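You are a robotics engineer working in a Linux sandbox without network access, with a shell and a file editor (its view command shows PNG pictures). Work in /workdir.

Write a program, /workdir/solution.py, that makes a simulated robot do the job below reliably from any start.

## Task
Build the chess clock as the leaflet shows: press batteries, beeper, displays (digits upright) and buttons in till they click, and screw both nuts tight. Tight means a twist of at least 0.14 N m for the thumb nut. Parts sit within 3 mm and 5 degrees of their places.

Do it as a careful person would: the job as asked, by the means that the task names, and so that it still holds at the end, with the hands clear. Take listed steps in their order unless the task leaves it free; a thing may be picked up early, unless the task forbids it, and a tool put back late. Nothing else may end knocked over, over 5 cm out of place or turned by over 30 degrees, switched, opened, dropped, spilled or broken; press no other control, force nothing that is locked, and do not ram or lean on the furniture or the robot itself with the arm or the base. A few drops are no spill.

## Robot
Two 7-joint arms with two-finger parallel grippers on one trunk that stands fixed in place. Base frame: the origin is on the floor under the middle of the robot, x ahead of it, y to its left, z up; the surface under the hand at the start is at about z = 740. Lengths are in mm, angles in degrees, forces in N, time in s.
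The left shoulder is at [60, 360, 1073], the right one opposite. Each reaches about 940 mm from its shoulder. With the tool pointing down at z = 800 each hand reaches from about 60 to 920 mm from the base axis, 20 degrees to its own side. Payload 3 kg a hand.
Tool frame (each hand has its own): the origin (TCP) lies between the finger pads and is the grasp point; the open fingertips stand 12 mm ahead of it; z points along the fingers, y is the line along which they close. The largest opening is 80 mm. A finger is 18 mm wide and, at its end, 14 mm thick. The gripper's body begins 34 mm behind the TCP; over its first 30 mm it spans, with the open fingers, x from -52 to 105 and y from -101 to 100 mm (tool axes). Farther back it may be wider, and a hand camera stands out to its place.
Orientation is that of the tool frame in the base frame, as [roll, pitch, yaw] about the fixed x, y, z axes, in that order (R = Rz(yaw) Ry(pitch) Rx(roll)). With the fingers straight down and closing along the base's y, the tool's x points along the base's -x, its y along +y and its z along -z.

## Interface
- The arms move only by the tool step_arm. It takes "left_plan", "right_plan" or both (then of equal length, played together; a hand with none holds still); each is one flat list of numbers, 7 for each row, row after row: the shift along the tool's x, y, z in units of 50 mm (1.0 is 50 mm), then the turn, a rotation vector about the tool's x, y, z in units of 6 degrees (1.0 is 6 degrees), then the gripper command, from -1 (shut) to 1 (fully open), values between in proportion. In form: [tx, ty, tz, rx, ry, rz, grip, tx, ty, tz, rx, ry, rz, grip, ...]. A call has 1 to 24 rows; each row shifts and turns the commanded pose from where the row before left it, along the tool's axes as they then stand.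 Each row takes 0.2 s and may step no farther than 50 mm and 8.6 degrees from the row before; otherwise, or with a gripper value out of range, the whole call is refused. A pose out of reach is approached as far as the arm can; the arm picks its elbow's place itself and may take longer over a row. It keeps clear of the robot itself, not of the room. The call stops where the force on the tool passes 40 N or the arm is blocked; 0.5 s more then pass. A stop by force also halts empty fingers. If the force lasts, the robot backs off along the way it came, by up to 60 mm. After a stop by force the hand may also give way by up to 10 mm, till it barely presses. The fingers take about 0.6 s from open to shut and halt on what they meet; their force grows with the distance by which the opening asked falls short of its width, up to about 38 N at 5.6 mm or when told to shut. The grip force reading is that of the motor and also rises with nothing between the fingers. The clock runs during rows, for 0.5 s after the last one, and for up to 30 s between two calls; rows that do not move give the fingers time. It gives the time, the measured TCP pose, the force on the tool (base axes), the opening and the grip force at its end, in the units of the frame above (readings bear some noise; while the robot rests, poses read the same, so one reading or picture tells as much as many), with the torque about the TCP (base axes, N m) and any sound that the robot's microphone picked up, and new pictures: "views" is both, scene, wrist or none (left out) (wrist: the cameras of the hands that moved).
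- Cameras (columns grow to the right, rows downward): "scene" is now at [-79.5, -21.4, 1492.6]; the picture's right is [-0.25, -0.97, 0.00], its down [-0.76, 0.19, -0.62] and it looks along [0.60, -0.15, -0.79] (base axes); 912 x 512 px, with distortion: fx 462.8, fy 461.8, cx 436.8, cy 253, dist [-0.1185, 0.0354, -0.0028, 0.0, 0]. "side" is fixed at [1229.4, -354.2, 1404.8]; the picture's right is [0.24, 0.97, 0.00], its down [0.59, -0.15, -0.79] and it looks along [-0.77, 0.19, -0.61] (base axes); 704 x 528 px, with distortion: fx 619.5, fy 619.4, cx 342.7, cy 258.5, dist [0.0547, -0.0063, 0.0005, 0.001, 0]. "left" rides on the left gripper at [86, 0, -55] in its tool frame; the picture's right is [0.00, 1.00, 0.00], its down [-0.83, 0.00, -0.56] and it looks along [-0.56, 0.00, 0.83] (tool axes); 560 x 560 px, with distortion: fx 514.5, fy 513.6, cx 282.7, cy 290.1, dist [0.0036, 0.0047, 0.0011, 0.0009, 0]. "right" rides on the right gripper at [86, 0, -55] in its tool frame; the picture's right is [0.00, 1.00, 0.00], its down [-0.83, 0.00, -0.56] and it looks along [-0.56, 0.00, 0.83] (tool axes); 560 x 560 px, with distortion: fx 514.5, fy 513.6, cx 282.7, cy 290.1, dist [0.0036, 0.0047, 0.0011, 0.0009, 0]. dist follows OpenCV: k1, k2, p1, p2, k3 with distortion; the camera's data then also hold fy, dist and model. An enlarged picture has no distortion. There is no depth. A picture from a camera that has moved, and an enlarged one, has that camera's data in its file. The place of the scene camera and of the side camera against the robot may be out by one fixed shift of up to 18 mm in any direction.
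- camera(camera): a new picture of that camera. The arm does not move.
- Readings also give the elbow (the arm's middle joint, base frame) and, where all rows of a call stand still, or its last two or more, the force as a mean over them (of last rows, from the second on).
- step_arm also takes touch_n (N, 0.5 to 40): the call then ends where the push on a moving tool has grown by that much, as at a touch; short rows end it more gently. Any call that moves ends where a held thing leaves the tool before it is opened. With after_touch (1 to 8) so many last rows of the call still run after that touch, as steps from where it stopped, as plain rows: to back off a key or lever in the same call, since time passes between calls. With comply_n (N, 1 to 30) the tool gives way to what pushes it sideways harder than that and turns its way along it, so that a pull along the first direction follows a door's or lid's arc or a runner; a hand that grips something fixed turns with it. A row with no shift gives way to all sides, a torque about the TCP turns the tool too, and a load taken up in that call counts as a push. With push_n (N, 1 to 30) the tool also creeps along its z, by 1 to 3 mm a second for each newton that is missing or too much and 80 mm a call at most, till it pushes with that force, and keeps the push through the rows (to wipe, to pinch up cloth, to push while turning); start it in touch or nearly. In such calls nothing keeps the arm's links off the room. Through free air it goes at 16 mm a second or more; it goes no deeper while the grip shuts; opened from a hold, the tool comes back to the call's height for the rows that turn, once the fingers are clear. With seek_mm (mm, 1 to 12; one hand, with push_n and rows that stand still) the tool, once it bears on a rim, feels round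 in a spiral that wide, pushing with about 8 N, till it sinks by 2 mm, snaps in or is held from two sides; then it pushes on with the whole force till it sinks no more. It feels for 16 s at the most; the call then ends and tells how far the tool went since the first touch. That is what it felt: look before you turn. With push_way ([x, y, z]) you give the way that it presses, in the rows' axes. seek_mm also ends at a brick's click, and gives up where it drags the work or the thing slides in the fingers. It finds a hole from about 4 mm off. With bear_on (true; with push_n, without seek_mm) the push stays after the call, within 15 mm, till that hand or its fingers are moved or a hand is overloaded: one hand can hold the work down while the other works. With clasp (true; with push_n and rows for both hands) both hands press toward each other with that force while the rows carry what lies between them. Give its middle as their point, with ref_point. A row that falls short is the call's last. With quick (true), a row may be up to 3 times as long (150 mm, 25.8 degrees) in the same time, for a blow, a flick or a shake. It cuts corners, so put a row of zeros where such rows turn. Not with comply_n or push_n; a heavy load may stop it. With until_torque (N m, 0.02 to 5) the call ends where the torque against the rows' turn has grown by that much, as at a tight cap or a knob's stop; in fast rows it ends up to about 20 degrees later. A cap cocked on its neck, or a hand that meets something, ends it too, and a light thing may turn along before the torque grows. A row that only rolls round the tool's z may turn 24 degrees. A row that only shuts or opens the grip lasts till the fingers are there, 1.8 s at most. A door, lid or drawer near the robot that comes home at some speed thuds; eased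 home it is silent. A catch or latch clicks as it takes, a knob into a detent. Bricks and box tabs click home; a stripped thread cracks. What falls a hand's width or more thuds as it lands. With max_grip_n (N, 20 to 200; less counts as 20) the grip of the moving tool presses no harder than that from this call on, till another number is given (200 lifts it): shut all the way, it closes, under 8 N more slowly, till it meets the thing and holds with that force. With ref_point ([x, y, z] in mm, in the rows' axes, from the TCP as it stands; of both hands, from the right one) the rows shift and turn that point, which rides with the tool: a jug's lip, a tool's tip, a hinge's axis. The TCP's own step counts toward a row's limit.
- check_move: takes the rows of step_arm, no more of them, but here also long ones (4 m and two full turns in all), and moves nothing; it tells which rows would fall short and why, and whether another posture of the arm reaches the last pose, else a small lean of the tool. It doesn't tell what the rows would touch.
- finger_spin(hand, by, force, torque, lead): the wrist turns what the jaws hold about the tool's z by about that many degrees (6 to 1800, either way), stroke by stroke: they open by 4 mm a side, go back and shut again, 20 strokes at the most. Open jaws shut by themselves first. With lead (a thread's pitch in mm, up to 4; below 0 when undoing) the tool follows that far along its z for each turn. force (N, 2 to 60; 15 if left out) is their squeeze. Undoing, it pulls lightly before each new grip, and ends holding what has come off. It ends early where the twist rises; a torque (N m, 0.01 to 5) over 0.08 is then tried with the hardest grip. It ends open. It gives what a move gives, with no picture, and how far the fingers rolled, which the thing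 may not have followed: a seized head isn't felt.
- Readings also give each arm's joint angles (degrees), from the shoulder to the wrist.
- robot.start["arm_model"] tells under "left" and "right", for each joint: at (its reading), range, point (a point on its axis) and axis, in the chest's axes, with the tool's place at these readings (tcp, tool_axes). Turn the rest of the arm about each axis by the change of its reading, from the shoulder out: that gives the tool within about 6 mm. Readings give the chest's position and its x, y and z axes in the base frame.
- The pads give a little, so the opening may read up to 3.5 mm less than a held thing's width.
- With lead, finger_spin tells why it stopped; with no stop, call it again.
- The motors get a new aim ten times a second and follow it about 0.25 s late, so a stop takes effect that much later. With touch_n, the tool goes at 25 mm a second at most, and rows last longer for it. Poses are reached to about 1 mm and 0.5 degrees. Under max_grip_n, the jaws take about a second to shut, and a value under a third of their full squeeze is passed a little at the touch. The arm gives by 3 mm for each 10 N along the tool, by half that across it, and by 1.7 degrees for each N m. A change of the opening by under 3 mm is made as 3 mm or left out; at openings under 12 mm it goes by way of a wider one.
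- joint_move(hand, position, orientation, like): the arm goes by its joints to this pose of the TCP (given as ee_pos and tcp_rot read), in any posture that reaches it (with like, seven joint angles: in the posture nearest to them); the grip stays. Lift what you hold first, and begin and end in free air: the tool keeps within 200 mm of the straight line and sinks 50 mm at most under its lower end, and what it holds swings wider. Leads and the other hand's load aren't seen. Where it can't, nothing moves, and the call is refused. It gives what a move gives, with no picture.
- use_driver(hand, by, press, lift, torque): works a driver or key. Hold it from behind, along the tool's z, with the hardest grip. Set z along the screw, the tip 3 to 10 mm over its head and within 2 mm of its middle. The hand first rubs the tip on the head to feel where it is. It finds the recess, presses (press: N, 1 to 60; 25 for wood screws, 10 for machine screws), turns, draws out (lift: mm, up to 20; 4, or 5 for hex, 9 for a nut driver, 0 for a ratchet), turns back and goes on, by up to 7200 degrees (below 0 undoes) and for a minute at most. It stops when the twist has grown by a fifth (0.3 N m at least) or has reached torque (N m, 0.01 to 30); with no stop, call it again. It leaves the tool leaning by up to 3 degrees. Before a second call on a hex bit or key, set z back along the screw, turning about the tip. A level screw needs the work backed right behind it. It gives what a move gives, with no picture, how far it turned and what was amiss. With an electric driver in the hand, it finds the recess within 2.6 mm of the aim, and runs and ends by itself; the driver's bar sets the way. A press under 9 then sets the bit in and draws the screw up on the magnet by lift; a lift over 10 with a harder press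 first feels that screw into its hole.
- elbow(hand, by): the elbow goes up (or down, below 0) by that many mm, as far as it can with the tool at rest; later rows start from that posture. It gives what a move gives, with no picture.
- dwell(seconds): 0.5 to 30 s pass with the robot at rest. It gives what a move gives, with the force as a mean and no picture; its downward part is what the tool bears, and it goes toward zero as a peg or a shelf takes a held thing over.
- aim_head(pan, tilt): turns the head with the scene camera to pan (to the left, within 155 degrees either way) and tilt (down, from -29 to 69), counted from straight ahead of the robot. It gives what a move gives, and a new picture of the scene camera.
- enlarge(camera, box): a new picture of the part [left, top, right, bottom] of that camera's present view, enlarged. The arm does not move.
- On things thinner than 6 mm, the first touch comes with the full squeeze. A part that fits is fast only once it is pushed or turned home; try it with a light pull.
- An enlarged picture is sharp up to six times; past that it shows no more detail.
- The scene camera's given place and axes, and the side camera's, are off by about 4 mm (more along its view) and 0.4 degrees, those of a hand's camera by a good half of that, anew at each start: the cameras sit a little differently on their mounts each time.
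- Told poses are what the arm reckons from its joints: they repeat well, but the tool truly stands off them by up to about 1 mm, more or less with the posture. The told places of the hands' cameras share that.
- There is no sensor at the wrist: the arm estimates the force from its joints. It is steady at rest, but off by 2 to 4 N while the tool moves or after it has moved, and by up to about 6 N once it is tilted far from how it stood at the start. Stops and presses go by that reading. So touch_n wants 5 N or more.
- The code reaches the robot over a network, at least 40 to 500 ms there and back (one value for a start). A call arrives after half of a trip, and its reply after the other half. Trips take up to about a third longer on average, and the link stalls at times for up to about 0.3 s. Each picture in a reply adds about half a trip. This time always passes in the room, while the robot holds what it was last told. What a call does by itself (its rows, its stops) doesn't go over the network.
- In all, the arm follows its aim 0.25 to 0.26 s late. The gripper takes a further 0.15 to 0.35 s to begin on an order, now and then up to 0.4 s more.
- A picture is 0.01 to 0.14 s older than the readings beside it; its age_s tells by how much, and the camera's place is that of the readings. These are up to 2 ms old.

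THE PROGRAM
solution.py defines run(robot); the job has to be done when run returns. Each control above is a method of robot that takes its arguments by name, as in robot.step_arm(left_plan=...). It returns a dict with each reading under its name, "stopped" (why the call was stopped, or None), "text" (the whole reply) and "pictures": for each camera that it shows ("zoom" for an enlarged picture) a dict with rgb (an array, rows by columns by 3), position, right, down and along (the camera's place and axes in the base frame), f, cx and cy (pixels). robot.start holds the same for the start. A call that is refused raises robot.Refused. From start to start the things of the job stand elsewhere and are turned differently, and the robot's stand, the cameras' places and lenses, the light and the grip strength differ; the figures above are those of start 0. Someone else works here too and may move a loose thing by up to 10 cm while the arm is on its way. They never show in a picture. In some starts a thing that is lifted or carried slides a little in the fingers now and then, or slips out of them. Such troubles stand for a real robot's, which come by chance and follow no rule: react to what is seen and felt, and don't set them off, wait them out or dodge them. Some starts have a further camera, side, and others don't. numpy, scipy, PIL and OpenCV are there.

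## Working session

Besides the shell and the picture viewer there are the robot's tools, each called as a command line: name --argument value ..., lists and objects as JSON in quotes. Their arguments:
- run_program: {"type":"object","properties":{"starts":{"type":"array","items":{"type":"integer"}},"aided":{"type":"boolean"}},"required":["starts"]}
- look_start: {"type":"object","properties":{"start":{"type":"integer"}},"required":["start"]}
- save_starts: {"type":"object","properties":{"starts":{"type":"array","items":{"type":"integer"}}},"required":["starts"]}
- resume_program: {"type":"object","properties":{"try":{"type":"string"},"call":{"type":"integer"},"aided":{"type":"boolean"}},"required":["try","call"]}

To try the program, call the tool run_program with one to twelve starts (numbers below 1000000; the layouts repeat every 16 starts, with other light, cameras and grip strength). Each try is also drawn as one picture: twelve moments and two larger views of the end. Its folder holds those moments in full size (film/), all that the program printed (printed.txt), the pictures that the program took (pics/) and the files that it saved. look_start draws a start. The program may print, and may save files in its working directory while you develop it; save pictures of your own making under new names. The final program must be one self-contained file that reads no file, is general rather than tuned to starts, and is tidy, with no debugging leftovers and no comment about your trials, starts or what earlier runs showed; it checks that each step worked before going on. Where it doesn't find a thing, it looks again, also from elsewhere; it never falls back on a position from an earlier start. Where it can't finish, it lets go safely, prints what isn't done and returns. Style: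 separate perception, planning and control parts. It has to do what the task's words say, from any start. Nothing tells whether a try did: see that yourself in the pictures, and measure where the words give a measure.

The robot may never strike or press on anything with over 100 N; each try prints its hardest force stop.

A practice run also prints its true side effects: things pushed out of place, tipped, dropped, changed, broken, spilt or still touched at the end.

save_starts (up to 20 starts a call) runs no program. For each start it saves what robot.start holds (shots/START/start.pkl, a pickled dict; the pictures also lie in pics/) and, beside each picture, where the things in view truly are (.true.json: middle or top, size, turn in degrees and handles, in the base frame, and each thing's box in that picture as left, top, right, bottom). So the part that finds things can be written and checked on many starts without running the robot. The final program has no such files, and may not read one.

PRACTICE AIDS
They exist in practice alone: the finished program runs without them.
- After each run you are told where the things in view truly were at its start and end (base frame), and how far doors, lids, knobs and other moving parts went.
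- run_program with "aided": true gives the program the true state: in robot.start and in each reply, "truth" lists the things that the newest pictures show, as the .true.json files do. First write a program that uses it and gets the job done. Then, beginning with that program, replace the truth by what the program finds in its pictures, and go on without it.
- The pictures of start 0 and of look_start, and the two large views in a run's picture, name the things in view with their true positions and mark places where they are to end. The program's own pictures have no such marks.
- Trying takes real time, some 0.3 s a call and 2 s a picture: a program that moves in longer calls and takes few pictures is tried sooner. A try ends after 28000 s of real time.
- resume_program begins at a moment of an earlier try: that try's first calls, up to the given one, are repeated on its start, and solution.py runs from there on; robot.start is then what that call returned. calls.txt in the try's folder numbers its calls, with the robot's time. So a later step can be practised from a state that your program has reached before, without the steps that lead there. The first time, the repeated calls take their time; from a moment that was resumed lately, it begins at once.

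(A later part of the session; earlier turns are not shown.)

run_program --starts '[2041,2056,2057,2058,2059,2060,2061,2062,2063,2064,2065,2066]' --aided false

```text
start 2041: the program ran to its end; ended at 1635 s after 986 calls; force stops 2, the hardest at 40 N; side effects: none; picture: runs/063_start2041/film.png
truly, at the start (base frame, mm): clock case middle [646.0, -56.0, 764.0], turned 89.0 degrees; circuit board middle [749.0, 128.0, 759.0], turned -23.0 degrees; rocker bar middle [642.0, -261.0, 760.0], turned -90.0 degrees; clock cover middle [750.0, -310.0, 754.0], turned -90.0 degrees; white plunger middle [569.0, -382.0, 766.0], turned -79.0 degrees; black plunger middle [615.0, -516.0, 758.0], turned 81.0 degrees; battery middle [496.0, 169.0, 747.0], turned 101.0 degrees; battery middle [755.0, -137.0, 747.0], turned 99.0 degrees; beeper middle [501.0, -44.0, 747.0], turned -109.0 degrees; clock display middle [519.0, 284.0, 747.0], turned -88.0 degrees; clock display middle [589.0, 141.0, 755.0], turned -18.0 degrees; push button middle [899.0, -318.0, 746.0], turned -73.0 degrees; push button middle [668.0, -510.0, 746.0], turned 61.0 degrees; push button middle [842.0, -156.0, 746.0], turned -16.0 degrees; push button middle [711.0, -184.0, 746.0], turned 79.0 degrees; thumb nut middle [516.0, -452.0, 750.0], turned 103.0 degrees
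truly, at the end (base frame, mm): clock case middle [646.0, -56.0, 764.0], turned 89.0 degrees; circuit board middle [659.0, -57.0, 770.0], turned 89.0 degrees; rocker bar middle [642.0, -261.0, 760.0], turned -90.0 degrees; clock cover middle [750.0, -310.0, 754.0], turned -90.0 degrees; white plunger middle [569.0, -382.0, 766.0], turned -79.0 degrees; black plunger middle [615.0, -516.0, 758.0], turned 81.0 degrees; battery middle [660.0, -97.0, 755.0], turned 89.0 degrees; battery middle [661.0, -17.0, 755.0], turned 89.0 degrees; beeper middle [660.0, -57.0, 753.0], turned -107.0 degrees; clock display middle [648.0, -15.0, 773.0], turned 89.0 degrees; clock display middle [647.0, -99.0, 773.0], turned 89.0 degrees; push button middle [720.0, -83.0, 747.0], turned 129.0 degrees; push button middle [677.0, -70.0, 777.0], turned -140.0 degrees; push button middle [678.0, -44.0, 777.0], turned -50.0 degrees; push button middle [677.0, -96.0, 777.0], turned -3.0 degrees; thumb nut middle [516.0, -452.0, 750.0], turned 103.0 degrees
Setback: the right arm was stopped: stopped in row 18 (right hand): the held thing left the tool; the commanded pose is now the measured one.
Setback: there is no room for the fingers round the button.
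Setback: there is no room for the fingers round the button.
Setback: there is no room for the fingers round the button.
Setback: the right arm was stopped: stopped in row 14 (right hand): the held thing left the tool; the commanded pose is now the measured one.
Setback: the right arm was stopped: stopped in row 13 (right hand): the force on the tool passed its limit at 40 N (the readings are from after the stop); the commanded pose is now the measured one.
Setback: the right arm was stopped: stopped in row 13 (right hand): the force on the tool passed its limit at 40 N (the readings are from after the stop); the commanded pose is now the measured one.
Setback: the right arm was stopped: stopped in row 6 (right hand): the held thing left the tool; the commanded pose is now the measured one.
Setback: there is no room for the fingers round the button.
Setback: there is no room for the fingers round the button.
Setback: there is no room for the fingers round the button.
Setback: the button is not where it was.
Setback: the button is not where it was.
Not done: put the button 4 in; put the rocker bar in; put the cover in; put the left nut in; tighten the left nut; put the right nut in; tighten the right nut; put the white plunger in; put the black plunger in.

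start 2056: the program ran to its end; ended at 1963 s after 994 calls; force stops 0; side effects: none; picture: runs/063_start2056/film.png
truly, at the start (base frame, mm): clock case middle [801.0, 42.0, 764.0], turned -89.0 degrees; circuit board middle [609.0, 403.0, 757.0], turned 166.0 degrees; rocker bar middle [682.0, -83.0, 760.0], turned -91.0 degrees; clock cover middle [817.0, -204.0, 754.0], turned -110.0 degrees; white plunger middle [628.0, -160.0, 766.0], turned 104.0 degrees; black plunger middle [658.0, 151.0, 758.0], turned -2.0 degrees; battery middle [869.0, 219.0, 747.0], turned -107.0 degrees; battery middle [524.0, 189.0, 747.0], turned 102.0 degrees; beeper middle [712.0, 117.0, 747.0], turned -83.0 degrees; clock display middle [577.0, 43.0, 747.0], turned 19.0 degrees; clock display middle [588.0, 237.0, 754.0], turned -131.0 degrees; push button middle [650.0, -18.0, 754.0], turned -142.0 degrees; push button middle [677.0, 44.0, 746.0], turned -42.0 degrees; push button middle [683.0, -356.0, 746.0], turned -103.0 degrees; push button middle [653.0, -267.0, 754.0], turned 164.0 degrees; thumb nut middle [623.0, -317.0, 747.0], turned 123.0 degrees
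truly, at the end (base frame, mm): clock case middle [579.0, 89.0, 764.0], turned -90.0 degrees; circuit board middle [565.0, 90.0, 770.0], turned -91.0 degrees; rocker bar middle [613.0, 89.0, 770.0], turned -91.0 degrees; clock cover middle [580.0, 90.0, 780.0], turned -90.0 degrees; white plunger middle [614.0, 140.0, 793.0], turned 134.0 degrees; black plunger middle [613.0, 39.0, 794.0], turned 162.0 degrees; battery middle [565.0, 49.0, 755.0], turned 90.0 degrees; battery middle [566.0, 129.0, 755.0], turned 90.0 degrees; beeper middle [565.0, 89.0, 753.0], turned -113.0 degrees; clock display middle [577.0, 47.0, 773.0], turned -91.0 degrees; clock display middle [578.0, 131.0, 773.0], turned -91.0 degrees; push button middle [547.0, 103.0, 777.0], turned -109.0 degrees; push button middle [547.0, 77.0, 777.0], turned 134.0 degrees; push button middle [548.0, 129.0, 777.0], turned -2.0 degrees; push button middle [547.0, 51.0, 777.0], turned -150.0 degrees; thumb nut middle [547.0, 16.0, 788.0], turned 135.0 degrees
Setback: the fingers closed to 0.0 mm on the battery.
The chess clock is built.

start 2057: the program ran to its end; ended at 1759 s after 882 calls; force stops 0; side effects: none; picture: runs/063_start2057/film.png
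truly, at the start (base frame, mm): clock case middle [646.0, -56.0, 764.0], turned 89.0 degrees; circuit board middle [749.0, 128.0, 759.0], turned -23.0 degrees; rocker bar middle [642.0, -261.0, 760.0], turned -90.0 degrees; clock cover middle [750.0, -310.0, 754.0], turned -90.0 degrees; white plunger middle [569.0, -382.0, 766.0], turned -79.0 degrees; black plunger middle [615.0, -516.0, 758.0], turned 81.0 degrees; battery middle [496.0, 169.0, 747.0], turned 101.0 degrees; battery middle [755.0, -137.0, 747.0], turned 99.0 degrees; beeper middle [501.0, -44.0, 747.0], turned -109.0 degrees; clock display middle [519.0, 284.0, 747.0], turned -88.0 degrees; clock display middle [589.0, 141.0, 755.0], turned -18.0 degrees; push button middle [899.0, -318.0, 746.0], turned -73.0 degrees; push button middle [668.0, -510.0, 746.0], turned 61.0 degrees; push button middle [842.0, -156.0, 746.0], turned -16.0 degrees; push button middle [711.0, -184.0, 746.0], turned 79.0 degrees; thumb nut middle [516.0, -452.0, 750.0], turned 103.0 degrees
truly, at the end (base frame, mm): clock case middle [644.0, -58.0, 764.0], turned 88.0 degrees; circuit board middle [658.0, -58.0, 770.0], turned 88.0 degrees; rocker bar middle [610.0, -57.0, 770.0], turned -92.0 degrees; clock cover middle [643.0, -58.0, 780.0], turned 88.0 degrees; white plunger middle [608.0, -106.0, 794.0], turned -51.0 degrees; black plunger middle [611.0, -6.0, 793.0], turned 140.0 degrees; battery middle [656.0, -98.0, 756.0], turned 88.0 degrees; battery middle [659.0, -18.0, 755.0], turned 88.0 degrees; beeper middle [658.0, -58.0, 753.0], turned -111.0 degrees; clock display middle [647.0, -16.0, 773.0], turned 88.0 degrees; clock display middle [645.0, -100.0, 773.0], turned 88.0 degrees; push button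 middle [677.0, -19.0, 777.0], turned 4.0 degrees; push button middle [675.0, -97.0, 777.0], turned 1.0 degrees; push button middle [676.0, -45.0, 777.0], turned -45.0 degrees; push button middle [676.0, -71.0, 777.0], turned -137.0 degrees; thumb nut middle [678.0, 14.0, 788.0], turned 29.0 degrees
The chess clock is built.

start 2058: the program ran to its end; ended at 1789 s after 826 calls; force stops 0; side effects: none; picture: runs/063_start2058/film.png
truly, at the start (base frame, mm): clock case middle [660.0, -30.0, 764.0], turned -90.0 degrees; circuit board middle [789.0, 167.0, 752.0], turned 78.0 degrees; rocker bar middle [609.0, -219.0, 760.0], turned -91.0 degrees; clock cover middle [802.0, -305.0, 754.0], turned -106.0 degrees; white plunger middle [569.0, -235.0, 766.0], turned -15.0 degrees; black plunger middle [618.0, -482.0, 758.0], turned -115.0 degrees; battery middle [613.0, 137.0, 754.0], turned -96.0 degrees; battery middle [653.0, 143.0, 755.0], turned 76.0 degrees; beeper middle [756.0, 344.0, 755.0], turned 22.0 degrees; clock display middle [509.0, 187.0, 747.0], turned -106.0 degrees; clock display middle [761.0, -64.0, 747.0], turned 167.0 degrees; push button middle [573.0, 97.0, 746.0], turned -101.0 degrees; push button middle [628.0, -324.0, 754.0], turned 89.0 degrees; push button middle [737.0, -168.0, 746.0], turned -58.0 degrees; push button middle [699.0, -149.0, 746.0], turned 120.0 degrees; thumb nut middle [561.0, -96.0, 747.0], turned -134.0 degrees
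truly, at the end (base frame, mm): clock case middle [660.0, -31.0, 764.0], turned -90.0 degrees; circuit board middle [647.0, -30.0, 770.0], turned -90.0 degrees; rocker bar middle [695.0, -30.0, 770.0], turned -90.0 degrees; clock cover middle [661.0, -30.0, 780.0], turned -90.0 degrees; white plunger middle [695.0, 20.0, 794.0], turned -1.0 degrees; black plunger middle [694.0, -79.0, 793.0], turned -71.0 degrees; battery middle [646.0, -70.0, 755.0], turned -90.0 degrees; battery middle [646.0, 10.0, 755.0], turned 90.0 degrees; beeper middle [646.0, -30.0, 753.0], turned -34.0 degrees; clock display middle [659.0, 12.0, 773.0], turned -90.0 degrees; clock display middle [659.0, -72.0, 773.0], turned -90.0 degrees; push button middle [629.0, 9.0, 777.0], turned 2.0 degrees; push button middle [629.0, -69.0, 777.0], turned 154.0 degrees; push button middle [629.0, -43.0, 777.0], turned -46.0 degrees; push button middle [629.0, -17.0, 777.0], turned -142.0 degrees; thumb nut middle [628.0, -103.0, 788.0], turned -115.0 degrees
The chess clock is built.

start 2059: the program ran to its end; ended at 1665 s after 848 calls; force stops 0; side effects: none; picture: runs/063_start2059/film.png
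truly, at the start (base frame, mm): clock case middle [553.0, -17.0, 764.0], turned 177.0 degrees; circuit board middle [728.0, 108.0, 747.0], turned -110.0 degrees; rocker bar middle [572.0, -180.0, 760.0], turned -90.0 degrees; clock cover middle [705.0, -201.0, 754.0], turned -95.0 degrees; white plunger middle [651.0, -331.0, 758.0], turned 138.0 degrees; black plunger middle [802.0, -254.0, 758.0], turned 166.0 degrees; battery middle [617.0, 401.0, 755.0], turned -25.0 degrees; battery middle [528.0, 307.0, 755.0], turned -14.0 degrees; beeper middle [597.0, 102.0, 747.0], turned -93.0 degrees; clock display middle [753.0, 279.0, 751.0], turned 139.0 degrees; clock display middle [519.0, 171.0, 752.0], turned -124.0 degrees; push button middle [529.0, 104.0, 746.0], turned -177.0 degrees; push button middle [440.0, -223.0, 746.0], turned 153.0 degrees; push button middle [533.0, -438.0, 746.0], turned 171.0 degrees; push button middle [436.0, -160.0, 746.0], turned -89.0 degrees; thumb nut middle [622.0, -334.0, 750.0], turned -91.0 degrees
truly, at the end (base frame, mm): clock case middle [547.0, -17.0, 764.0], turned 175.0 degrees; circuit board middle [549.0, -3.0, 770.0], turned 174.0 degrees; rocker bar middle [544.0, -50.0, 770.0], turned 175.0 degrees; clock cover middle [548.0, -17.0, 780.0], turned 174.0 degrees; white plunger middle [595.0, -56.0, 794.0], turned -168.0 degrees; black plunger middle [495.0, -47.0, 793.0], turned -170.0 degrees; battery middle [509.0, 1.0, 755.0], turned -5.0 degrees; battery middle [588.0, -7.0, 755.0], turned -5.0 degrees; beeper middle [549.0, -3.0, 753.0], turned -22.0 degrees; clock display middle [589.0, -19.0, 773.0], turned 174.0 degrees; clock display middle [506.0, -11.0, 773.0], turned 174.0 degrees; push button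 middle [563.0, 14.0, 777.0], turned 131.0 degrees; push button middle [512.0, 19.0, 777.0], turned 114.0 degrees; push button middle [589.0, 11.0, 777.0], turned -97.0 degrees; push button middle [537.0, 16.0, 777.0], turned 56.0 degrees; thumb nut middle [478.0, 22.0, 788.0], turned 1.0 degrees
The chess clock is built.

start 2060: the program ran to its end; ended at 1895 s after 820 calls; force stops 0; side effects: none; picture: runs/063_start2060/film.png
truly, at the start (base frame, mm): clock case middle [656.0, 73.0, 764.0], turned 1.0 degrees; circuit board middle [759.0, 212.0, 759.0], turned -141.0 degrees; rocker bar middle [622.0, -180.0, 760.0], turned -90.0 degrees; clock cover middle [774.0, -167.0, 754.0], turned -172.0 degrees; white plunger middle [734.0, -281.0, 758.0], turned 66.0 degrees; black plunger middle [552.0, -52.0, 758.0], turned -75.0 degrees; battery middle [494.0, 320.0, 747.0], turned 157.0 degrees; battery middle [697.0, -47.0, 747.0], turned -12.0 degrees; beeper middle [515.0, 97.0, 747.0], turned -55.0 degrees; clock display middle [502.0, 183.0, 747.0], turned 122.0 degrees; clock display middle [645.0, 402.0, 747.0], turned -94.0 degrees; push button middle [814.0, 73.0, 746.0], turned 152.0 degrees; push button middle [763.0, -25.0, 746.0], turned 102.0 degrees; push button middle [532.0, -175.0, 754.0], turned -97.0 degrees; push button middle [633.0, -466.0, 746.0], turned -150.0 degrees; thumb nut middle [526.0, -434.0, 747.0], turned 122.0 degrees
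truly, at the end (base frame, mm): clock case middle [654.0, 69.0, 764.0], turned -1.0 degrees; circuit board middle [654.0, 55.0, 770.0], turned -1.0 degrees; rocker bar middle [654.0, 103.0, 770.0], turned 0.0 degrees; clock cover middle [654.0, 69.0, 780.0], turned -1.0 degrees; white plunger middle [605.0, 104.0, 794.0], turned 110.0 degrees; black plunger middle [704.0, 102.0, 793.0], turned -46.0 degrees; battery middle [614.0, 55.0, 755.0], turned 179.0 degrees; battery middle [694.0, 54.0, 755.0], turned -1.0 degrees; beeper middle [654.0, 55.0, 753.0], turned 19.0 degrees; clock display middle [696.0, 67.0, 773.0], turned -1.0 degrees; clock display middle [612.0, 68.0, 773.0], turned -1.0 degrees; push button middle [693.0, 37.0, 777.0], turned 46.0 degrees; push button middle [615.0, 38.0, 777.0], turned -90.0 degrees; push button middle [641.0, 37.0, 777.0], turned -47.0 degrees; push button middle [667.0, 37.0, 777.0], turned -134.0 degrees; thumb nut middle [726.0, 36.0, 788.0], turned 106.0 degrees
The chess clock is built.

start 2061: the program ran to its end; ended at 1991 s after 832 calls; force stops 0; side effects: none; picture: runs/063_start2061/film.png
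truly, at the start (base frame, mm): clock case middle [633.0, 39.0, 764.0], turned -91.0 degrees; circuit board middle [671.0, 227.0, 762.0], turned 85.0 degrees; rocker bar middle [566.0, -158.0, 760.0], turned -88.0 degrees; clock cover middle [704.0, -198.0, 754.0], turned -97.0 degrees; white plunger middle [787.0, -369.0, 758.0], turned 93.0 degrees; black plunger middle [560.0, -394.0, 758.0], turned 17.0 degrees; battery middle [516.0, 447.0, 747.0], turned 17.0 degrees; battery middle [491.0, 196.0, 755.0], turned 162.0 degrees; beeper middle [434.0, 228.0, 747.0], turned 69.0 degrees; clock display middle [521.0, 64.0, 747.0], turned 103.0 degrees; clock display middle [460.0, 106.0, 747.0], turned -90.0 degrees; push button middle [754.0, 78.0, 746.0], turned -82.0 degrees; push button middle [468.0, 17.0, 746.0], turned -54.0 degrees; push button middle [591.0, -249.0, 754.0], turned -102.0 degrees; push button middle [528.0, -124.0, 754.0], turned -60.0 degrees; thumb nut middle [425.0, -372.0, 747.0], turned -2.0 degrees
truly, at the end (base frame, mm): clock case middle [633.0, 37.0, 764.0], turned -90.0 degrees; circuit board middle [619.0, 37.0, 770.0], turned -90.0 degrees; rocker bar middle [667.0, 37.0, 770.0], turned -90.0 degrees; clock cover middle [633.0, 37.0, 780.0], turned -90.0 degrees; white plunger middle [668.0, 86.0, 794.0], turned 139.0 degrees; black plunger middle [668.0, -13.0, 793.0], turned 47.0 degrees; battery middle [619.0, 77.0, 755.0], turned -90.0 degrees; battery middle [619.0, -3.0, 755.0], turned 90.0 degrees; beeper middle [619.0, 37.0, 753.0], turned 54.0 degrees; clock display middle [631.0, -5.0, 773.0], turned -90.0 degrees; clock display middle [632.0, 79.0, 773.0], turned -90.0 degrees; push button middle [601.0,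 -2.0, 777.0], turned -108.0 degrees; push button middle [602.0, 76.0, 777.0], turned -1.0 degrees; push button middle [601.0, 24.0, 777.0], turned -46.0 degrees; push button middle [601.0, 50.0, 777.0], turned 43.0 degrees; thumb nut middle [601.0, -36.0, 788.0], turned 0.0 degrees
The chess clock is built.

start 2062: the program ran to its end; ended at 1818 s after 937 calls; force stops 0; side effects: none; picture: runs/063_start2062/film.png
truly, at the start (base frame, mm): clock case middle [635.0, 65.0, 764.0], turned 11.0 degrees; circuit board middle [778.0, 283.0, 752.0], turned -90.0 degrees; rocker bar middle [622.0, -180.0, 760.0], turned -90.0 degrees; clock cover middle [850.0, -320.0, 754.0], turned -26.0 degrees; white plunger middle [522.0, -186.0, 766.0], turned -169.0 degrees; black plunger middle [523.0, -350.0, 766.0], turned 7.0 degrees; battery middle [497.0, 176.0, 747.0], turned -136.0 degrees; battery middle [609.0, 395.0, 755.0], turned 170.0 degrees; beeper middle [563.0, -51.0, 747.0], turned -42.0 degrees; clock display middle [498.0, 258.0, 747.0], turned -130.0 degrees; clock display middle [600.0, 222.0, 755.0], turned -6.0 degrees; push button middle [783.0, -88.0, 746.0], turned 10.0 degrees; push button middle [513.0, -17.0, 746.0], turned -111.0 degrees; push button middle [517.0, -64.0, 746.0], turned 178.0 degrees; push button middle [537.0, -112.0, 754.0], turned -69.0 degrees; thumb nut middle [775.0, -196.0, 747.0], turned -120.0 degrees
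truly, at the end (base frame, mm): clock case middle [635.0, 63.0, 764.0], turned 12.0 degrees; circuit board middle [638.0, 50.0, 770.0], turned 12.0 degrees; rocker bar middle [628.0, 97.0, 770.0], turned -168.0 degrees; clock cover middle [635.0, 64.0, 780.0], turned 12.0 degrees; white plunger middle [580.0, 88.0, 794.0], turned -143.0 degrees; black plunger middle [678.0, 108.0, 793.0], turned 50.0 degrees; battery middle [598.0, 42.0, 755.0], turned 12.0 degrees; battery middle [677.0, 58.0, 755.0], turned -168.0 degrees; beeper middle [637.0, 50.0, 753.0], turned -108.0 degrees; clock display middle [594.0, 54.0, 773.0], turned 12.0 degrees; clock display middle [677.0, 71.0, 773.0], turned 12.0 degrees; push button middle [629.0, 30.0, 777.0], turned -27.0 degrees; push button middle [603.0, 25.0, 777.0], turned 126.0 degrees; push button middle [654.0, 35.0, 777.0], turned -114.0 degrees; push button middle [680.0, 41.0, 777.0], turned 58.0 degrees; thumb nut middle [570.0, 17.0, 788.0], turned -151.0 degrees
Setback: the cameras do not agree on where the case is.
Setback: the left arm was stopped: stopped in row 7 (left hand): the held thing left the tool; the commanded pose is now the measured one.
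Setback: the right arm was stopped: stopped in row 4 (right hand): the held thing left the tool; the commanded pose is now the measured one.
Setback: the black plunger is not where it was.
The chess clock is built.

start 2063: the program ran to its end; ended at 1663 s after 807 calls; force stops 0; side effects: none; picture: runs/063_start2063/film.png
truly, at the start (base frame, mm): clock case middle [671.0, 12.0, 764.0], turned -178.0 degrees; circuit board middle [719.0, 171.0, 759.0], turned -59.0 degrees; rocker bar middle [586.0, -163.0, 760.0], turned -91.0 degrees; clock cover middle [724.0, -242.0, 754.0], turned -90.0 degrees; white plunger middle [458.0, -210.0, 758.0], turned 103.0 degrees; black plunger middle [563.0, -431.0, 758.0], turned -92.0 degrees; battery middle [454.0, 116.0, 747.0], turned -116.0 degrees; battery middle [526.0, 38.0, 747.0], turned -136.0 degrees; beeper middle [559.0, 329.0, 755.0], turned 164.0 degrees; clock display middle [522.0, 249.0, 755.0], turned -91.0 degrees; clock display middle [581.0, 414.0, 747.0], turned -19.0 degrees; push button middle [462.0, 242.0, 746.0], turned -125.0 degrees; push button middle [553.0, -111.0, 754.0], turned -19.0 degrees; push button middle [736.0, -399.0, 746.0], turned -2.0 degrees; push button middle [450.0, -36.0, 746.0], turned 74.0 degrees; thumb nut middle [662.0, -119.0, 747.0], turned 177.0 degrees
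truly, at the end (base frame, mm): clock case middle [671.0, 12.0, 764.0], turned -176.0 degrees; circuit board middle [670.0, 27.0, 770.0], turned -176.0 degrees; rocker bar middle [674.0, -21.0, 770.0], turned -176.0 degrees; clock cover middle [671.0, 13.0, 780.0], turned -175.0 degrees; white plunger middle [723.0, -18.0, 794.0], turned 107.0 degrees; black plunger middle [624.0, -25.0, 793.0], turned -43.0 degrees; battery middle [630.0, 23.0, 755.0], turned 4.0 degrees; battery middle [710.0, 29.0, 755.0], turned 4.0 degrees; beeper middle [670.0, 26.0, 753.0], turned -145.0 degrees; clock display middle [629.0, 12.0, 773.0], turned -176.0 degrees; clock display middle [713.0, 18.0, 773.0], turned -176.0 degrees; push button middle [655.0, 44.0, 777.0], turned 51.0 degrees; push button middle [630.0, 42.0, 777.0], turned 49.0 degrees; push button middle [707.0, 48.0, 777.0], turned -84.0 degrees; push button middle [681.0, 46.0, 777.0], turned 143.0 degrees; thumb nut middle [596.0, 39.0, 788.0], turned 112.0 degrees
Setback: the beeper is not where it was.
The chess clock is built.

start 2064: the program ran to its end; ended at 2453 s after 1004 calls; force stops 0; side effects: none; picture: runs/063_start2064/film.png
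truly, at the start (base frame, mm): clock case middle [690.0, -85.0, 764.0], turned 90.0 degrees; circuit board middle [441.0, 133.0, 755.0], turned 103.0 degrees; rocker bar middle [522.0, -280.0, 760.0], turned -90.0 degrees; clock cover middle [676.0, -288.0, 754.0], turned -74.0 degrees; white plunger middle [454.0, -529.0, 758.0], turned -108.0 degrees; black plunger middle [568.0, -211.0, 758.0], turned 171.0 degrees; battery middle [553.0, -32.0, 747.0], turned 137.0 degrees; battery middle [554.0, -147.0, 747.0], turned -3.0 degrees; beeper middle [495.0, -6.0, 747.0], turned 149.0 degrees; clock display middle [470.0, 250.0, 757.0], turned 166.0 degrees; clock display middle [586.0, 266.0, 758.0], turned 41.0 degrees; push button middle [511.0, -112.0, 746.0], turned -17.0 degrees; push button middle [396.0, -384.0, 746.0], turned -87.0 degrees; push button middle [443.0, -345.0, 754.0], turned -89.0 degrees; push button middle [613.0, -414.0, 746.0], turned 67.0 degrees; thumb nut middle [419.0, -121.0, 747.0], turned 83.0 degrees
truly, at the end (base frame, mm): clock case middle [693.0, -90.0, 764.0], turned 86.0 degrees; circuit board middle [708.0, -91.0, 770.0], turned 86.0 degrees; rocker bar middle [660.0, -88.0, 770.0], turned -94.0 degrees; clock cover middle [694.0, -90.0, 780.0], turned 86.0 degrees; white plunger middle [657.0, -137.0, 794.0], turned -150.0 degrees; black plunger middle [663.0, -37.0, 793.0], turned -178.0 degrees; battery middle [704.0, -130.0, 755.0], turned 86.0 degrees; battery middle [710.0, -51.0, 755.0], turned 86.0 degrees; beeper middle [707.0, -91.0, 753.0], turned 145.0 degrees; clock display middle [693.0, -132.0, 773.0], turned 86.0 degrees; clock display middle [699.0, -49.0, 773.0], turned 86.0 degrees; push button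 middle [723.0, -131.0, 777.0], turned -4.0 degrees; push button middle [727.0, -79.0, 777.0], turned 142.0 degrees; push button middle [728.0, -54.0, 777.0], turned -49.0 degrees; push button middle [725.0, -105.0, 777.0], turned -110.0 degrees; thumb nut middle [730.0, -19.0, 788.0], turned 48.0 degrees
Setback: the right arm was stopped: stopped in row 10 (right hand): the held thing left the tool; the commanded pose is now the measured one.
Setback: the right arm was stopped: stopped in row 12 (right hand): the held thing left the tool; the commanded pose is now the measured one.
The chess clock is built.

start 2065: the program ran to its end; ended at 1955 s after 898 calls; force stops 0; side effects: none; picture: runs/063_start2065/film.png
truly, at the start (base frame, mm): clock case middle [532.0, -36.0, 764.0], turned -176.0 degrees; circuit board middle [637.0, 248.0, 764.0], turned -94.0 degrees; rocker bar middle [522.0, -230.0, 760.0], turned -90.0 degrees; clock cover middle [725.0, -368.0, 754.0], turned -12.0 degrees; white plunger middle [598.0, -189.0, 758.0], turned -109.0 degrees; black plunger middle [429.0, -455.0, 758.0], turned -79.0 degrees; battery middle [601.0, 67.0, 747.0], turned 17.0 degrees; battery middle [406.0, -5.0, 747.0], turned 121.0 degrees; beeper middle [574.0, 185.0, 755.0], turned -108.0 degrees; clock display middle [531.0, 265.0, 760.0], turned -55.0 degrees; clock display middle [667.0, -79.0, 747.0], turned -112.0 degrees; push button middle [532.0, -459.0, 746.0], turned -120.0 degrees; push button middle [526.0, 64.0, 746.0], turned -156.0 degrees; push button middle [485.0, -456.0, 746.0], turned 55.0 degrees; push button middle [408.0, -505.0, 746.0], turned 171.0 degrees; thumb nut middle [604.0, -484.0, 747.0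], turned -163.0 degrees
truly, at the end (base frame, mm): clock case middle [529.0, -40.0, 764.0], turned -173.0 degrees; circuit board middle [528.0, -27.0, 770.0], turned -173.0 degrees; rocker bar middle [533.0, -75.0, 770.0], turned -173.0 degrees; clock cover middle [529.0, -41.0, 780.0], turned -173.0 degrees; white plunger middle [583.0, -68.0, 794.0], turned -103.0 degrees; black plunger middle [484.0, -81.0, 793.0], turned -27.0 degrees; battery middle [488.0, -31.0, 755.0], turned 6.0 degrees; battery middle [567.0, -22.0, 755.0], turned 7.0 degrees; beeper middle [527.0, -26.0, 753.0], turned 94.0 degrees; clock display middle [571.0, -34.0, 773.0], turned -173.0 degrees; clock display middle [487.0, -44.0, 773.0], turned -173.0 degrees; push button middle [564.0, -5.0, 777.0], turned -83.0 degrees; push button middle [487.0, -14.0, 777.0], turned 55.0 degrees; push button middle [538.0, -8.0, 777.0], turned -32.0 degrees; push button middle [513.0, -11.0, 777.0], turned -101.0 degrees; thumb nut middle [598.0, 0.0, 788.0], turned 103.0 degrees
Setback: the right arm was stopped: stopped in row 3 (right hand): the held thing left the tool; the commanded pose is now the measured one.
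Setback: the right arm was stopped: stopped in row 3 (right hand): the held thing left the tool; the commanded pose is now the measured one.
Setback: the right arm was stopped: stopped in row 1 (right hand): the held thing left the tool; the commanded pose is now the measured one.
The chess clock is built.

start 2066: the program ran to its end; ended at 2607 s after 1250 calls; force stops 0; side effects: none; picture: runs/063_start2066/film.png
truly, at the start (base frame, mm): clock case middle [790.0, -53.0, 764.0], turned -90.0 degrees; circuit board middle [846.0, 225.0, 753.0], turned -174.0 degrees; rocker bar middle [672.0, -280.0, 760.0], turned -90.0 degrees; clock cover middle [838.0, -382.0, 754.0], turned 37.0 degrees; white plunger middle [604.0, -532.0, 758.0], turned -100.0 degrees; black plunger middle [836.0, -245.0, 758.0], turned -58.0 degrees; battery middle [677.0, 29.0, 747.0], turned -177.0 degrees; battery middle [562.0, 32.0, 747.0], turned 160.0 degrees; beeper middle [697.0, -18.0, 747.0], turned -23.0 degrees; clock display middle [583.0, -85.0, 747.0], turned 78.0 degrees; clock display middle [694.0, -152.0, 747.0], turned 40.0 degrees; push button middle [532.0, -428.0, 746.0], turned 120.0 degrees; push button middle [616.0, -161.0, 746.0], turned -18.0 degrees; push button middle [627.0, -238.0, 754.0], turned -147.0 degrees; push button middle [754.0, -220.0, 746.0], turned 133.0 degrees; thumb nut middle [645.0, -36.0, 747.0], turned 122.0 degrees
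truly, at the end (base frame, mm): clock case middle [605.0, -33.0, 764.0], turned -90.0 degrees; circuit board middle [592.0, -33.0, 770.0], turned -89.0 degrees; rocker bar middle [639.0, -33.0, 770.0], turned -90.0 degrees; clock cover middle [606.0, -33.0, 780.0], turned -90.0 degrees; white plunger middle [640.0, 18.0, 794.0], turned -54.0 degrees; black plunger middle [641.0, -83.0, 793.0], turned -28.0 degrees; battery middle [591.0, 7.0, 755.0], turned 90.0 degrees; battery middle [592.0, -73.0, 755.0], turned 91.0 degrees; beeper middle [591.0, -33.0, 753.0], turned -127.0 degrees; clock display middle [604.0, -75.0, 773.0], turned -89.0 degrees; clock display middle [603.0, 9.0, 773.0], turned -89.0 degrees; push button middle [574.0, -72.0, 777.0], turned -41.0 degrees; push button middle [574.0, -20.0, 777.0], turned 48.0 degrees; push button middle [574.0, -46.0, 777.0], turned -44.0 degrees; push button middle [573.0, 6.0, 777.0], turned 0.0 degrees; thumb nut middle [573.0, 40.0, 788.0], turned -125.0 degrees
Setback: the left arm was stopped: stopped in row 13 (left hand): the held thing left the tool; the commanded pose is now the measured one.
Setback: the left arm was stopped: stopped in row 1 (left hand): the held thing left the tool; the commanded pose is now the measured one.
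Setback: the fingers closed to 0.0 mm on the display.
Setback: the right arm was stopped: stopped in row 5 (right hand): the held thing left the tool; the commanded pose is now the measured one.
Setback: the right arm was stopped: stopped in row 4 (right hand): the held thing left the tool; the commanded pose is now the measured one.
Setback: the rocker bar cannot be put in as it is held.
The chess clock is built.
```

```bash
cd /workdir/runs/063_start2041; awk '$4=="aim_head"||$4=="dwell" {printf "%s:%s:%s  ",$1,$2,$4} END{print ""}' calls.txt; cat ../../tmp/pl.py; python ../../tmp/pl.py 063_start2041 480 990 | tr '\n' ' ' | cut -c1-3500
```

```text
5:8.0:aim_head  220:367.5:dwell  225:376.2:aim_head  535:860.3:dwell  539:870.3:aim_head  560:900.8:dwell  564:910.8:aim_head  615:996.5:dwell  618:1003.4:aim_head  685:1117.8:dwell  688:1123.1:aim_head  722:1180.7:dwell  728:1195.8:dwell  742:1228.4:aim_head  823:1358.0:dwell  826:1364.0:aim_head  857:1415.7:dwell  860:1423.9:aim_head  895:1483.9:dwell  900:1495.0:aim_head  945:1563.1:dwell  948:1569.0:aim_head  964:1593.8:dwell  967:1601.2:aim_head  
import glob,json,os,sys
run,a,b=sys.argv[1],int(sys.argv[2]),int(sys.argv[3])
fs=sorted(glob.glob(f'runs/{run}/pics/*.json'),key=lambda f:int(os.path.basename(f).split('_')[0]))
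for f in fs:
    n=int(os.path.basename(f).split('_')[0]); p=[round(v) for v in json.load(open(f))['position']]
    if a<=n<=b and (p[2]<1400 or 'scene' in f): print(os.path.basename(f)[:-5],*p,end=' | ')
```

```bash
cd /workdir && python tmp/pl.py 063_start2041 590 1100 | sed 's/_zoom/z/g; s/_right/R/g; s/_left/L/g; s/_scene/S/g' | cut -c1-4000
```

```text
599z 895 -323 978 | 601z 910 -371 978 | 603z 880 -277 978 | 608S -72 -10 1500 | 623R 648 -60 1084 | 626R 478 -2 1059 | 629R 737 2 1059 | 634L 476 222 1059 | 638L 742 222 1059 | 641L 477 441 1058 | 644L 740 443 1058 | 649R 476 -221 1060 | 652R 741 -224 1060 | 655z 772 -352 937 | 657z 758 -304 937 | 659z 786 -400 936 | 663S -72 -10 1500 | 678R 475 -440 1060 | 681R 740 -444 1059 | 684R 649 -59 1083 | 687R 478 -2 1059 | 690R 738 2 1059 | 695L 478 223 1059 | 699L 741 223 1058 | 702L 477 440 1059 | 705L 740 443 1059 | 710R 477 -222 1058 | 713R 742 -222 1059 | 716z 773 -352 937 | 718z 758 -305 937 | 720z 786 -399 938 | 723z 790 -349 854 | 735S -72 -10 1500 | 750z 757 -233 957 | 752z 710 -251 957 | 754z 804 -215 957 | 757z 757 -226 874 | 766z 589 -36 868 | 773z 590 -34 867 | 781z 550 -42 867 | 790S -72 -10 1500 | 805z 554 -223 959 | 807z 504 -225 958 | 809z 605 -222 958 | 812z 551 -222 873 | 821z 560 -99 803 | 825z 596 172 864 | 827z 526 172 864 | 829z 561 171 863 | 845z 549 -54 880 | 856z 521 -169 986 | 858z 486 -133 986 | 860z 558 -205 985 | 863z 509 -180 904 | 875S -72 -10 1500 | 890R 476 -441 1059 | 893R 740 -443 1059 | 896R 649 -59 1085 | 901z 784 -11 960 | 903z 784 -11 960 | 905z 752 28 959 | 909S -72 -10 1500 | 924R 477 -3 1060 | 927R 737 3 1059 | 933z 785 -11 959 | 935z 817 -49 958 | 937z 753 28 959 | 949S -72 -10 1500 | 964L 478 223 1059 | 967L 741 222 1058 | 970L 477 441 1058 | 973L 740 444 1058 | 978R 476 -222 1060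 | 981R 741 -224 1060 | 984z 656 -124 960 | 986z 624 -85 961 | 988z 687 -162 960 | 997S -72 -10 1500 | 1012z 774 -114 985 | 1016S -72 -10 1500 | 1032z 775 -113 986 | 
```

```bash
cd /workdir && cmp solution.py tmp/final_v14.py && wc -l solution.py && cat runs/063_start2041/printed.txt | tail -40 && sed -n 715,745p runs/063_start2041/calls.txt | cut -c1-260
```

```text
2869 solution.py
Setback: the right arm was stopped: stopped in row 18 (right hand): the held thing left the tool; the commanded pose is now the measured one.
Setback: there is no room for the fingers round the button.
Setback: there is no room for the fingers round the button.
Setback: there is no room for the fingers round the button.
Setback: the right arm was stopped: stopped in row 14 (right hand): the held thing left the tool; the commanded pose is now the measured one.
Setback: the right arm was stopped: stopped in row 13 (right hand): the force on the tool passed its limit at 40 N (the readings are from after the stop); the commanded pose is now the measured one.
Setback: the right arm was stopped: stopped in row 13 (right hand): the force on the tool passed its limit at 40 N (the readings are from after the stop); the commanded pose is now the measured one.
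Setback: the right arm was stopped: stopped in row 6 (right hand): the held thing left the tool; the commanded pose is now the measured one.
Setback: there is no room for the fingers round the button.
Setback: there is no room for the fingers round the button.
Setback: there is no room for the fingers round the button.
Setback: the button is not where it was.
Setback: the button is not where it was.
Not done: put the button 4 in; put the rocker bar in; put the cover in; put the left nut in; tighten the left nut; put the right nut in; tighten the right nut; put the white plunger in; put the black plunger in.
715 1158.3 s step_arm
716 1159.6 s step_arm
717 1173.6 s step_arm
718 1174.5 s step_arm
719 1174.6 s enlarge
720 1175.9 s step_arm
721 1179.1 s step_arm
722 1180.7 s dwell
723 1188.7 s step_arm
724 1189.7 s step_arm
725 1189.7 s enlarge
726 1191.0 s step_arm
727 1194.2 s step_arm
728 1195.8 s dwell
729 1201.2 s step_arm
730 1206.6 s step_arm
731 1208.9 s step_arm
732 1209.9 s step_arm
733 1210.0 s enlarge
734 1211.2 s step_arm
735 1214.6 s step_arm
736 1216.1 s step_arm
737 1217.6 s step_arm
738 1222.5 s step_arm
739 1223.5 s step_arm
740 1226.2 s joint_move
741 1227.3 s step_arm
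742 1228.4 s aim_head
743 1228.5 s enlarge
744 1228.6 s enlarge
745 1228.7 s enlarge
```

```bash
cd /workdir && cat src/70_job* && cat src/64_handler*
```

```text
# ======================================================================================
# The job
# ======================================================================================


class Job:
    """The leaflet's steps in their order, each tried again after a setback."""

    ATTEMPTS = 12

    def __init__(self, robot):
        self.crew = Crew(Link(robot))
        self.world = self.crew.world
        self.inspector = Inspector(self.crew)
        self.handler = Handler(self.crew, self.inspector)
        self.fitter = Fitter(self.crew, self.inspector, self.handler)
        self.missed = set()                 # the kinds for which a search has failed

    def steps(self):
        """The name and action of each step, and whether the later ones depend on it."""
        yield "find the parts", self.inspector.begin, True
        yield "bring the case within reach", self.bring_case_near, True
        yield "check the hands' cameras", self.calibrate_hands, True
        for slot in SLOTS:
            yield f"put the {slot.name} in", functools.partial(self.install, slot), True
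            if slot.kind is NUT:
                yield f"tighten the {slot.name}", functools.partial(self.fitter.tighten, slot), False

    def calibrate_hands(self):
        for arm in self.crew.arms:
            if not arm.calibrated:
                self.inspector.calibrate_hand(arm)

    def clear_away(self, things, pose):
        """Takes things to where they are not in the way of the case at that pose."""
        for thing in things:
            self.handler.put_aside(self.handler.pick_up([thing]), [pose(CASE.shape.corners * [1.3, 1.5, 1])])

    def bring_case_near(self):
        if self.crew.planner().slots_in_reach():
            return
        clock, sites = self.world.clock, FloorPlan(self.world, self.crew.arms).site()
        if not sites:
            raise Setback("there is no room for the case nearer by")
        self.clear_away(self.world.parts_within(sites[0], FloorPlan.ELBOW_ROOM), sites[0])
        self.handler.set_down(self.handler.pick_up([clock]), sites)
        self.inspector.survey()
        if not self.crew.planner().slots_in_reach():
            raise Setback("the case is still too far off")

    def look_for(self, kind):
        """Searches the table for a kind; at the first failure it takes the loose cover off what may lie under it."""
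        try:
            self.inspector.search(kind)
        except Setback:
            for cover in () if kind in self.missed else self.world.of_kind(COVER):
                self.handler.put_aside(self.handler.pick_up([cover]), [cover.outline])
            self.missed.add(kind)
            raise

    def candidates(self, kind):
        """The things of a kind to choose from; those that keep failing are searched for anew."""
        world = self.world
        if all(len(world.mishaps_at(thing)) > 1 for thing in world.of_kind(kind)):
            world.things = world.others(*world.of_kind(kind))
            self.look_for(kind)
        strays = world.parts_within(world.clock.pose, -3)
        self.clear_away([thing for thing in strays if thing.kind is not kind], world.clock.pose)
        return [thing for thing in strays if thing.kind is kind] or world.of_kind(kind)

    def fetch(self, slot):
        """Gets a part into a hand that can put it into the slot; returns that arm."""
        for _ in range(4):
            arm = next((arm for arm in self.crew.arms if arm.load), None)
            arm = arm or self.handler.pick_up(self.candidates(slot.kind), slot)
            planner = self.crew.planner()
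            if not planner.placement(arm, arm.load, slot) and planner.taking(arm, arm.load):
                arm = self.handler.hand_over(arm)
            if planner.placement(arm, arm.load, slot):
                return arm
            self.handler.put_aside(arm, slot=slot)
        raise Setback(f"the {slot.name} cannot be brought to the clock")

    def install(self, slot):
        if slot not in self.world.seated:
            self.fitter.insert(self.fetch(slot), slot)
        self.fitter.settle(slot)

    def recover(self, kept=None):
        """Sees what the hands still hold; unless that is of the kept kind, puts it down and looks round."""
        arms = self.crew.arms
        self.crew.link.call("dwell", seconds=1)
        for arm in arms:
            arm.aim = arm.pose
            if arm.load and arm.width < arm.load.width - 4:
                arm.load = None
        if all(arm.load for arm in arms):
            self.handler.release(arms[0], 8)
        for arm in arms:
            if arm.load and arm.load.kind is not kept:
                self.handler.put_aside(arm)
        if not any(arm.load for arm in arms):
            self.inspector.survey()

    def persist(self, action):
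        """Tells whether the action has worked out in one of its attempts."""
        wanted = next((slot.kind for slot in SLOTS if slot not in self.world.seated), None)
        for attempt in range(self.ATTEMPTS):
            try:
                if attempt:
                    self.recover(wanted if attempt % 2 else None)
                action()
                return True
            except (Setback, ValueError, IndexError, cv2.error) as setback:
                print(f"Setback: {setback}.")
        return False

    def withdraw(self):
        """Puts down what the hands hold and takes them clear."""
        if any(arm.load for arm in self.crew.arms):
            self.recover()
        self.crew.park(*self.crew.arms)

    def run(self):
        undone, going = [], True
        for name, action, needed in self.steps():
            if not (going and self.persist(action)):
                undone.append(name)
                going = going and not needed
        if not self.persist(self.withdraw):
            undone.append("take the hands clear")
        print("Not done: " + "; ".join(undone) + "." if undone else "The chess clock is built.")


def run(robot):
    Job(robot).run()
class Handler:
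    """Picks things up, passes them from hand to hand and sets them down."""

    def __init__(self, crew, inspector):
        self.crew, self.inspector, self.world = crew, inspector, crew.world

    def look_from(self, pick, backs):
        pose = self.crew.planner().lookout(pick.arm, pick.tool, backs)
        if pose is None:
            raise Setback(f"there is no room to look at the {pick.thing.kind.name}")
        self.crew.travel(pick.arm, pose)

    def pick_up(self, things, slot=None):
        """Lifts the handiest of the things, with a grasp chosen at close sight; returns the arm."""
        planner = self.crew.planner(lenient=True)
        pick = cheapest(planner.pick(thing, slot) for thing in things)
        if pick is None:
            raise Setback(f"the {things[0].kind.name} is out of reach")
        arm, thing = pick.arm, pick.thing
        try:
            arm.opening = 80
            self.look_from(pick, (150, 120, 90))
            self.inspector.look_over(arm, thing)
            pick = self.crew.planner().pick(thing, slot, [arm]) or self.hemmed_in(arm, thing)
            self.look_from(pick, (65, 80, 100))
            self.inspector.look_closely(arm, thing)
            tool = thing.kind.rolled(thing.pose) @ pick.grasp.pose
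            arm.opening = pick.opening
            self.reach_in(arm, tool, 22)
            self.grip(arm, thing, pick.grasp, tool)
        except Setback:
            self.world.mishaps.append(pick)
            raise
        self.world.things.remove(thing)
        arm.move(arm.aim.advanced(-30), shift=10)
        return arm

    def hemmed_in(self, arm, thing):
        """Gives a pick up; from the second time on, it first makes room for the next one."""
        if self.world.mishaps_at(thing):
            blocker = self.crew.planner().blocker(thing)
            if blocker:
                self.put_aside(self.pick_up([blocker]))
            else:
                self.draw_out(arm, thing)
        raise Setback(f"there is no room for the fingers round the {thing.kind.name}")

    def draw_out(self, arm, thing):
        """Draws a thing away from its neighbours with the shut fingertips."""
        planner = self.crew.planner(lenient=True)
        top = np.r_[thing.centre[:2], thing.outline[:, 2].max() + FINGERTIP + 12]
        over = planner.upright_at(top, 0, thing.pose.yaw, [arm])
        if over:
            arm.opening = 0
            self.crew.travel(arm, over.pose)
            if arm.feel(-18 * Z_AXIS, 5):
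                arm.play(arm.rows_along([arm.aim.shifted(planner.way_out(arm, thing))], 3), push_n=4)
            arm.move(arm.pose.lifted(30), shift=10)

    def reach_in(self, arm, tool, depth):
        """Brings the open fingers round a thing, giving way if they meet anything."""
        arm.glide(tool.advanced(-depth), tool.R[:, 2])
        if arm.feel(tool.R[:, 2] * depth, 9, 5) and np.linalg.norm(arm.pose.p - tool.p) > 1.5:
            arm.move(arm.pose.advanced(-depth - 10), shift=10)
            raise Setback(f"the {arm.name} fingers met something")

    def grip(self, arm, thing, grasp, tool):
        """Shuts the fingers; the pads square the thing, but what the tool is off along them remains."""
        arm.set_opening(0)
        if not -3.6 < arm.width - grasp.width < 1.5:
            width = arm.width
            arm.set_opening(max(width, grasp.width) + 5)
            arm.move(arm.aim.advanced(-40), shift=10)
            raise Setback(f"the fingers closed to {width:.1f} mm on the {thing.kind.name}")
        error = (tool.inverse() @ arm.pose).offset_from(Pose()) * [1, 0, 1, 0, 1, 0]
        arm.load = Load(thing, (grasp.pose @ Pose().nudged(error)).inverse(), grasp.width)

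    def release(self, arm, spare=4.0):
        """Opens the fingers, wider if they still pinch something, and draws them off."""
        arm.set_opening((arm.load or arm).width + spare)
        for _ in range(3):
            if arm.pinching:
                arm.set_opening(arm.width + 4)
        arm.load = None
        arm.move(arm.aim.advanced(-25), shift=6, leeway=np.inf)

    def hand_over(self, giver):
        """Passes a part to the other hand, which takes it from its top."""
        planner, load = self.crew.planner(), giver.load
        taker, meeting = planner.other(giver), planner.meeting(giver)
        if meeting is None:
            raise Setback("there is no room for the hands to meet")
        self.crew.travel(giver, meeting.tool)
        self.inspector.check_load(giver)
        taker.opening = 80
        self.crew.travel(taker, (giver.pose @ self.taking(giver).tool).advanced(-70), alone=False)
        seen = self.inspector.look_across(taker, giver)
        grasp = self.taking(giver).grasp
        taker.opening = grasp.width + 8
        self.reach_in(taker, seen @ grasp.pose, 14)
        self.grip(taker, load.thing, grasp, seen @ grasp.pose)
        self.release(giver, 8)
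        giver.move(giver.aim.advanced(-50))
        return taker

    def taking(self, giver):
        taking = self.crew.planner().taking(giver, giver.load)
        if taking is None:
            raise Setback(f"the {giver.load.kind.name} has slid in the fingers")
        return taking

    def set_down(self, arm, poses):
        """Puts the load down at the first of these poses that the hand can get to."""
        load, planner = arm.load, self.crew.planner()
        handy = (pose for pose in poses if planner.stance(arm, load.tool_for(pose).lifted(3), load.width + 6) < 25)
        pose = next(handy, None)
        if pose is None:
            raise Setback(f"there is no room to put the {load.kind.name} down")
        self.crew.travel(arm, load.tool_for(pose).lifted(60))
        if arm.calibrated:
            with contextlib.suppress(Setback):
                self.inspector.check_load(arm)
        tool = load.tool_for(pose)
        arm.move(tool.lifted(35), shift=12)
        for _ in range(2):
            if arm.height_over(tool) > 1.5:
                arm.feel(-(arm.height_over(tool) + 3) * Z_AXIS, 6, 3)
        load.thing.pose, load.thing.doubt = pose, 2.0
        self.world.things.append(load.thing)
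        self.release(arm, 6)

    def put_aside(self, arm, kept_free=(), slot=None):
        """Sets the load down on a free spot; with a slot, if possible where a new grasp can take it there."""
        load, plan = arm.load, FloorPlan(self.world, self.crew.arms)
        spots, makeshifts = (plan.spots(arm, load.thing, rest, kept_free) for rest in load.rests())
        staging = self.crew.planner().staging(load.kind, spots[::40], slot) if slot else []
        self.set_down(arm, [*staging, *spots, *makeshifts])
```

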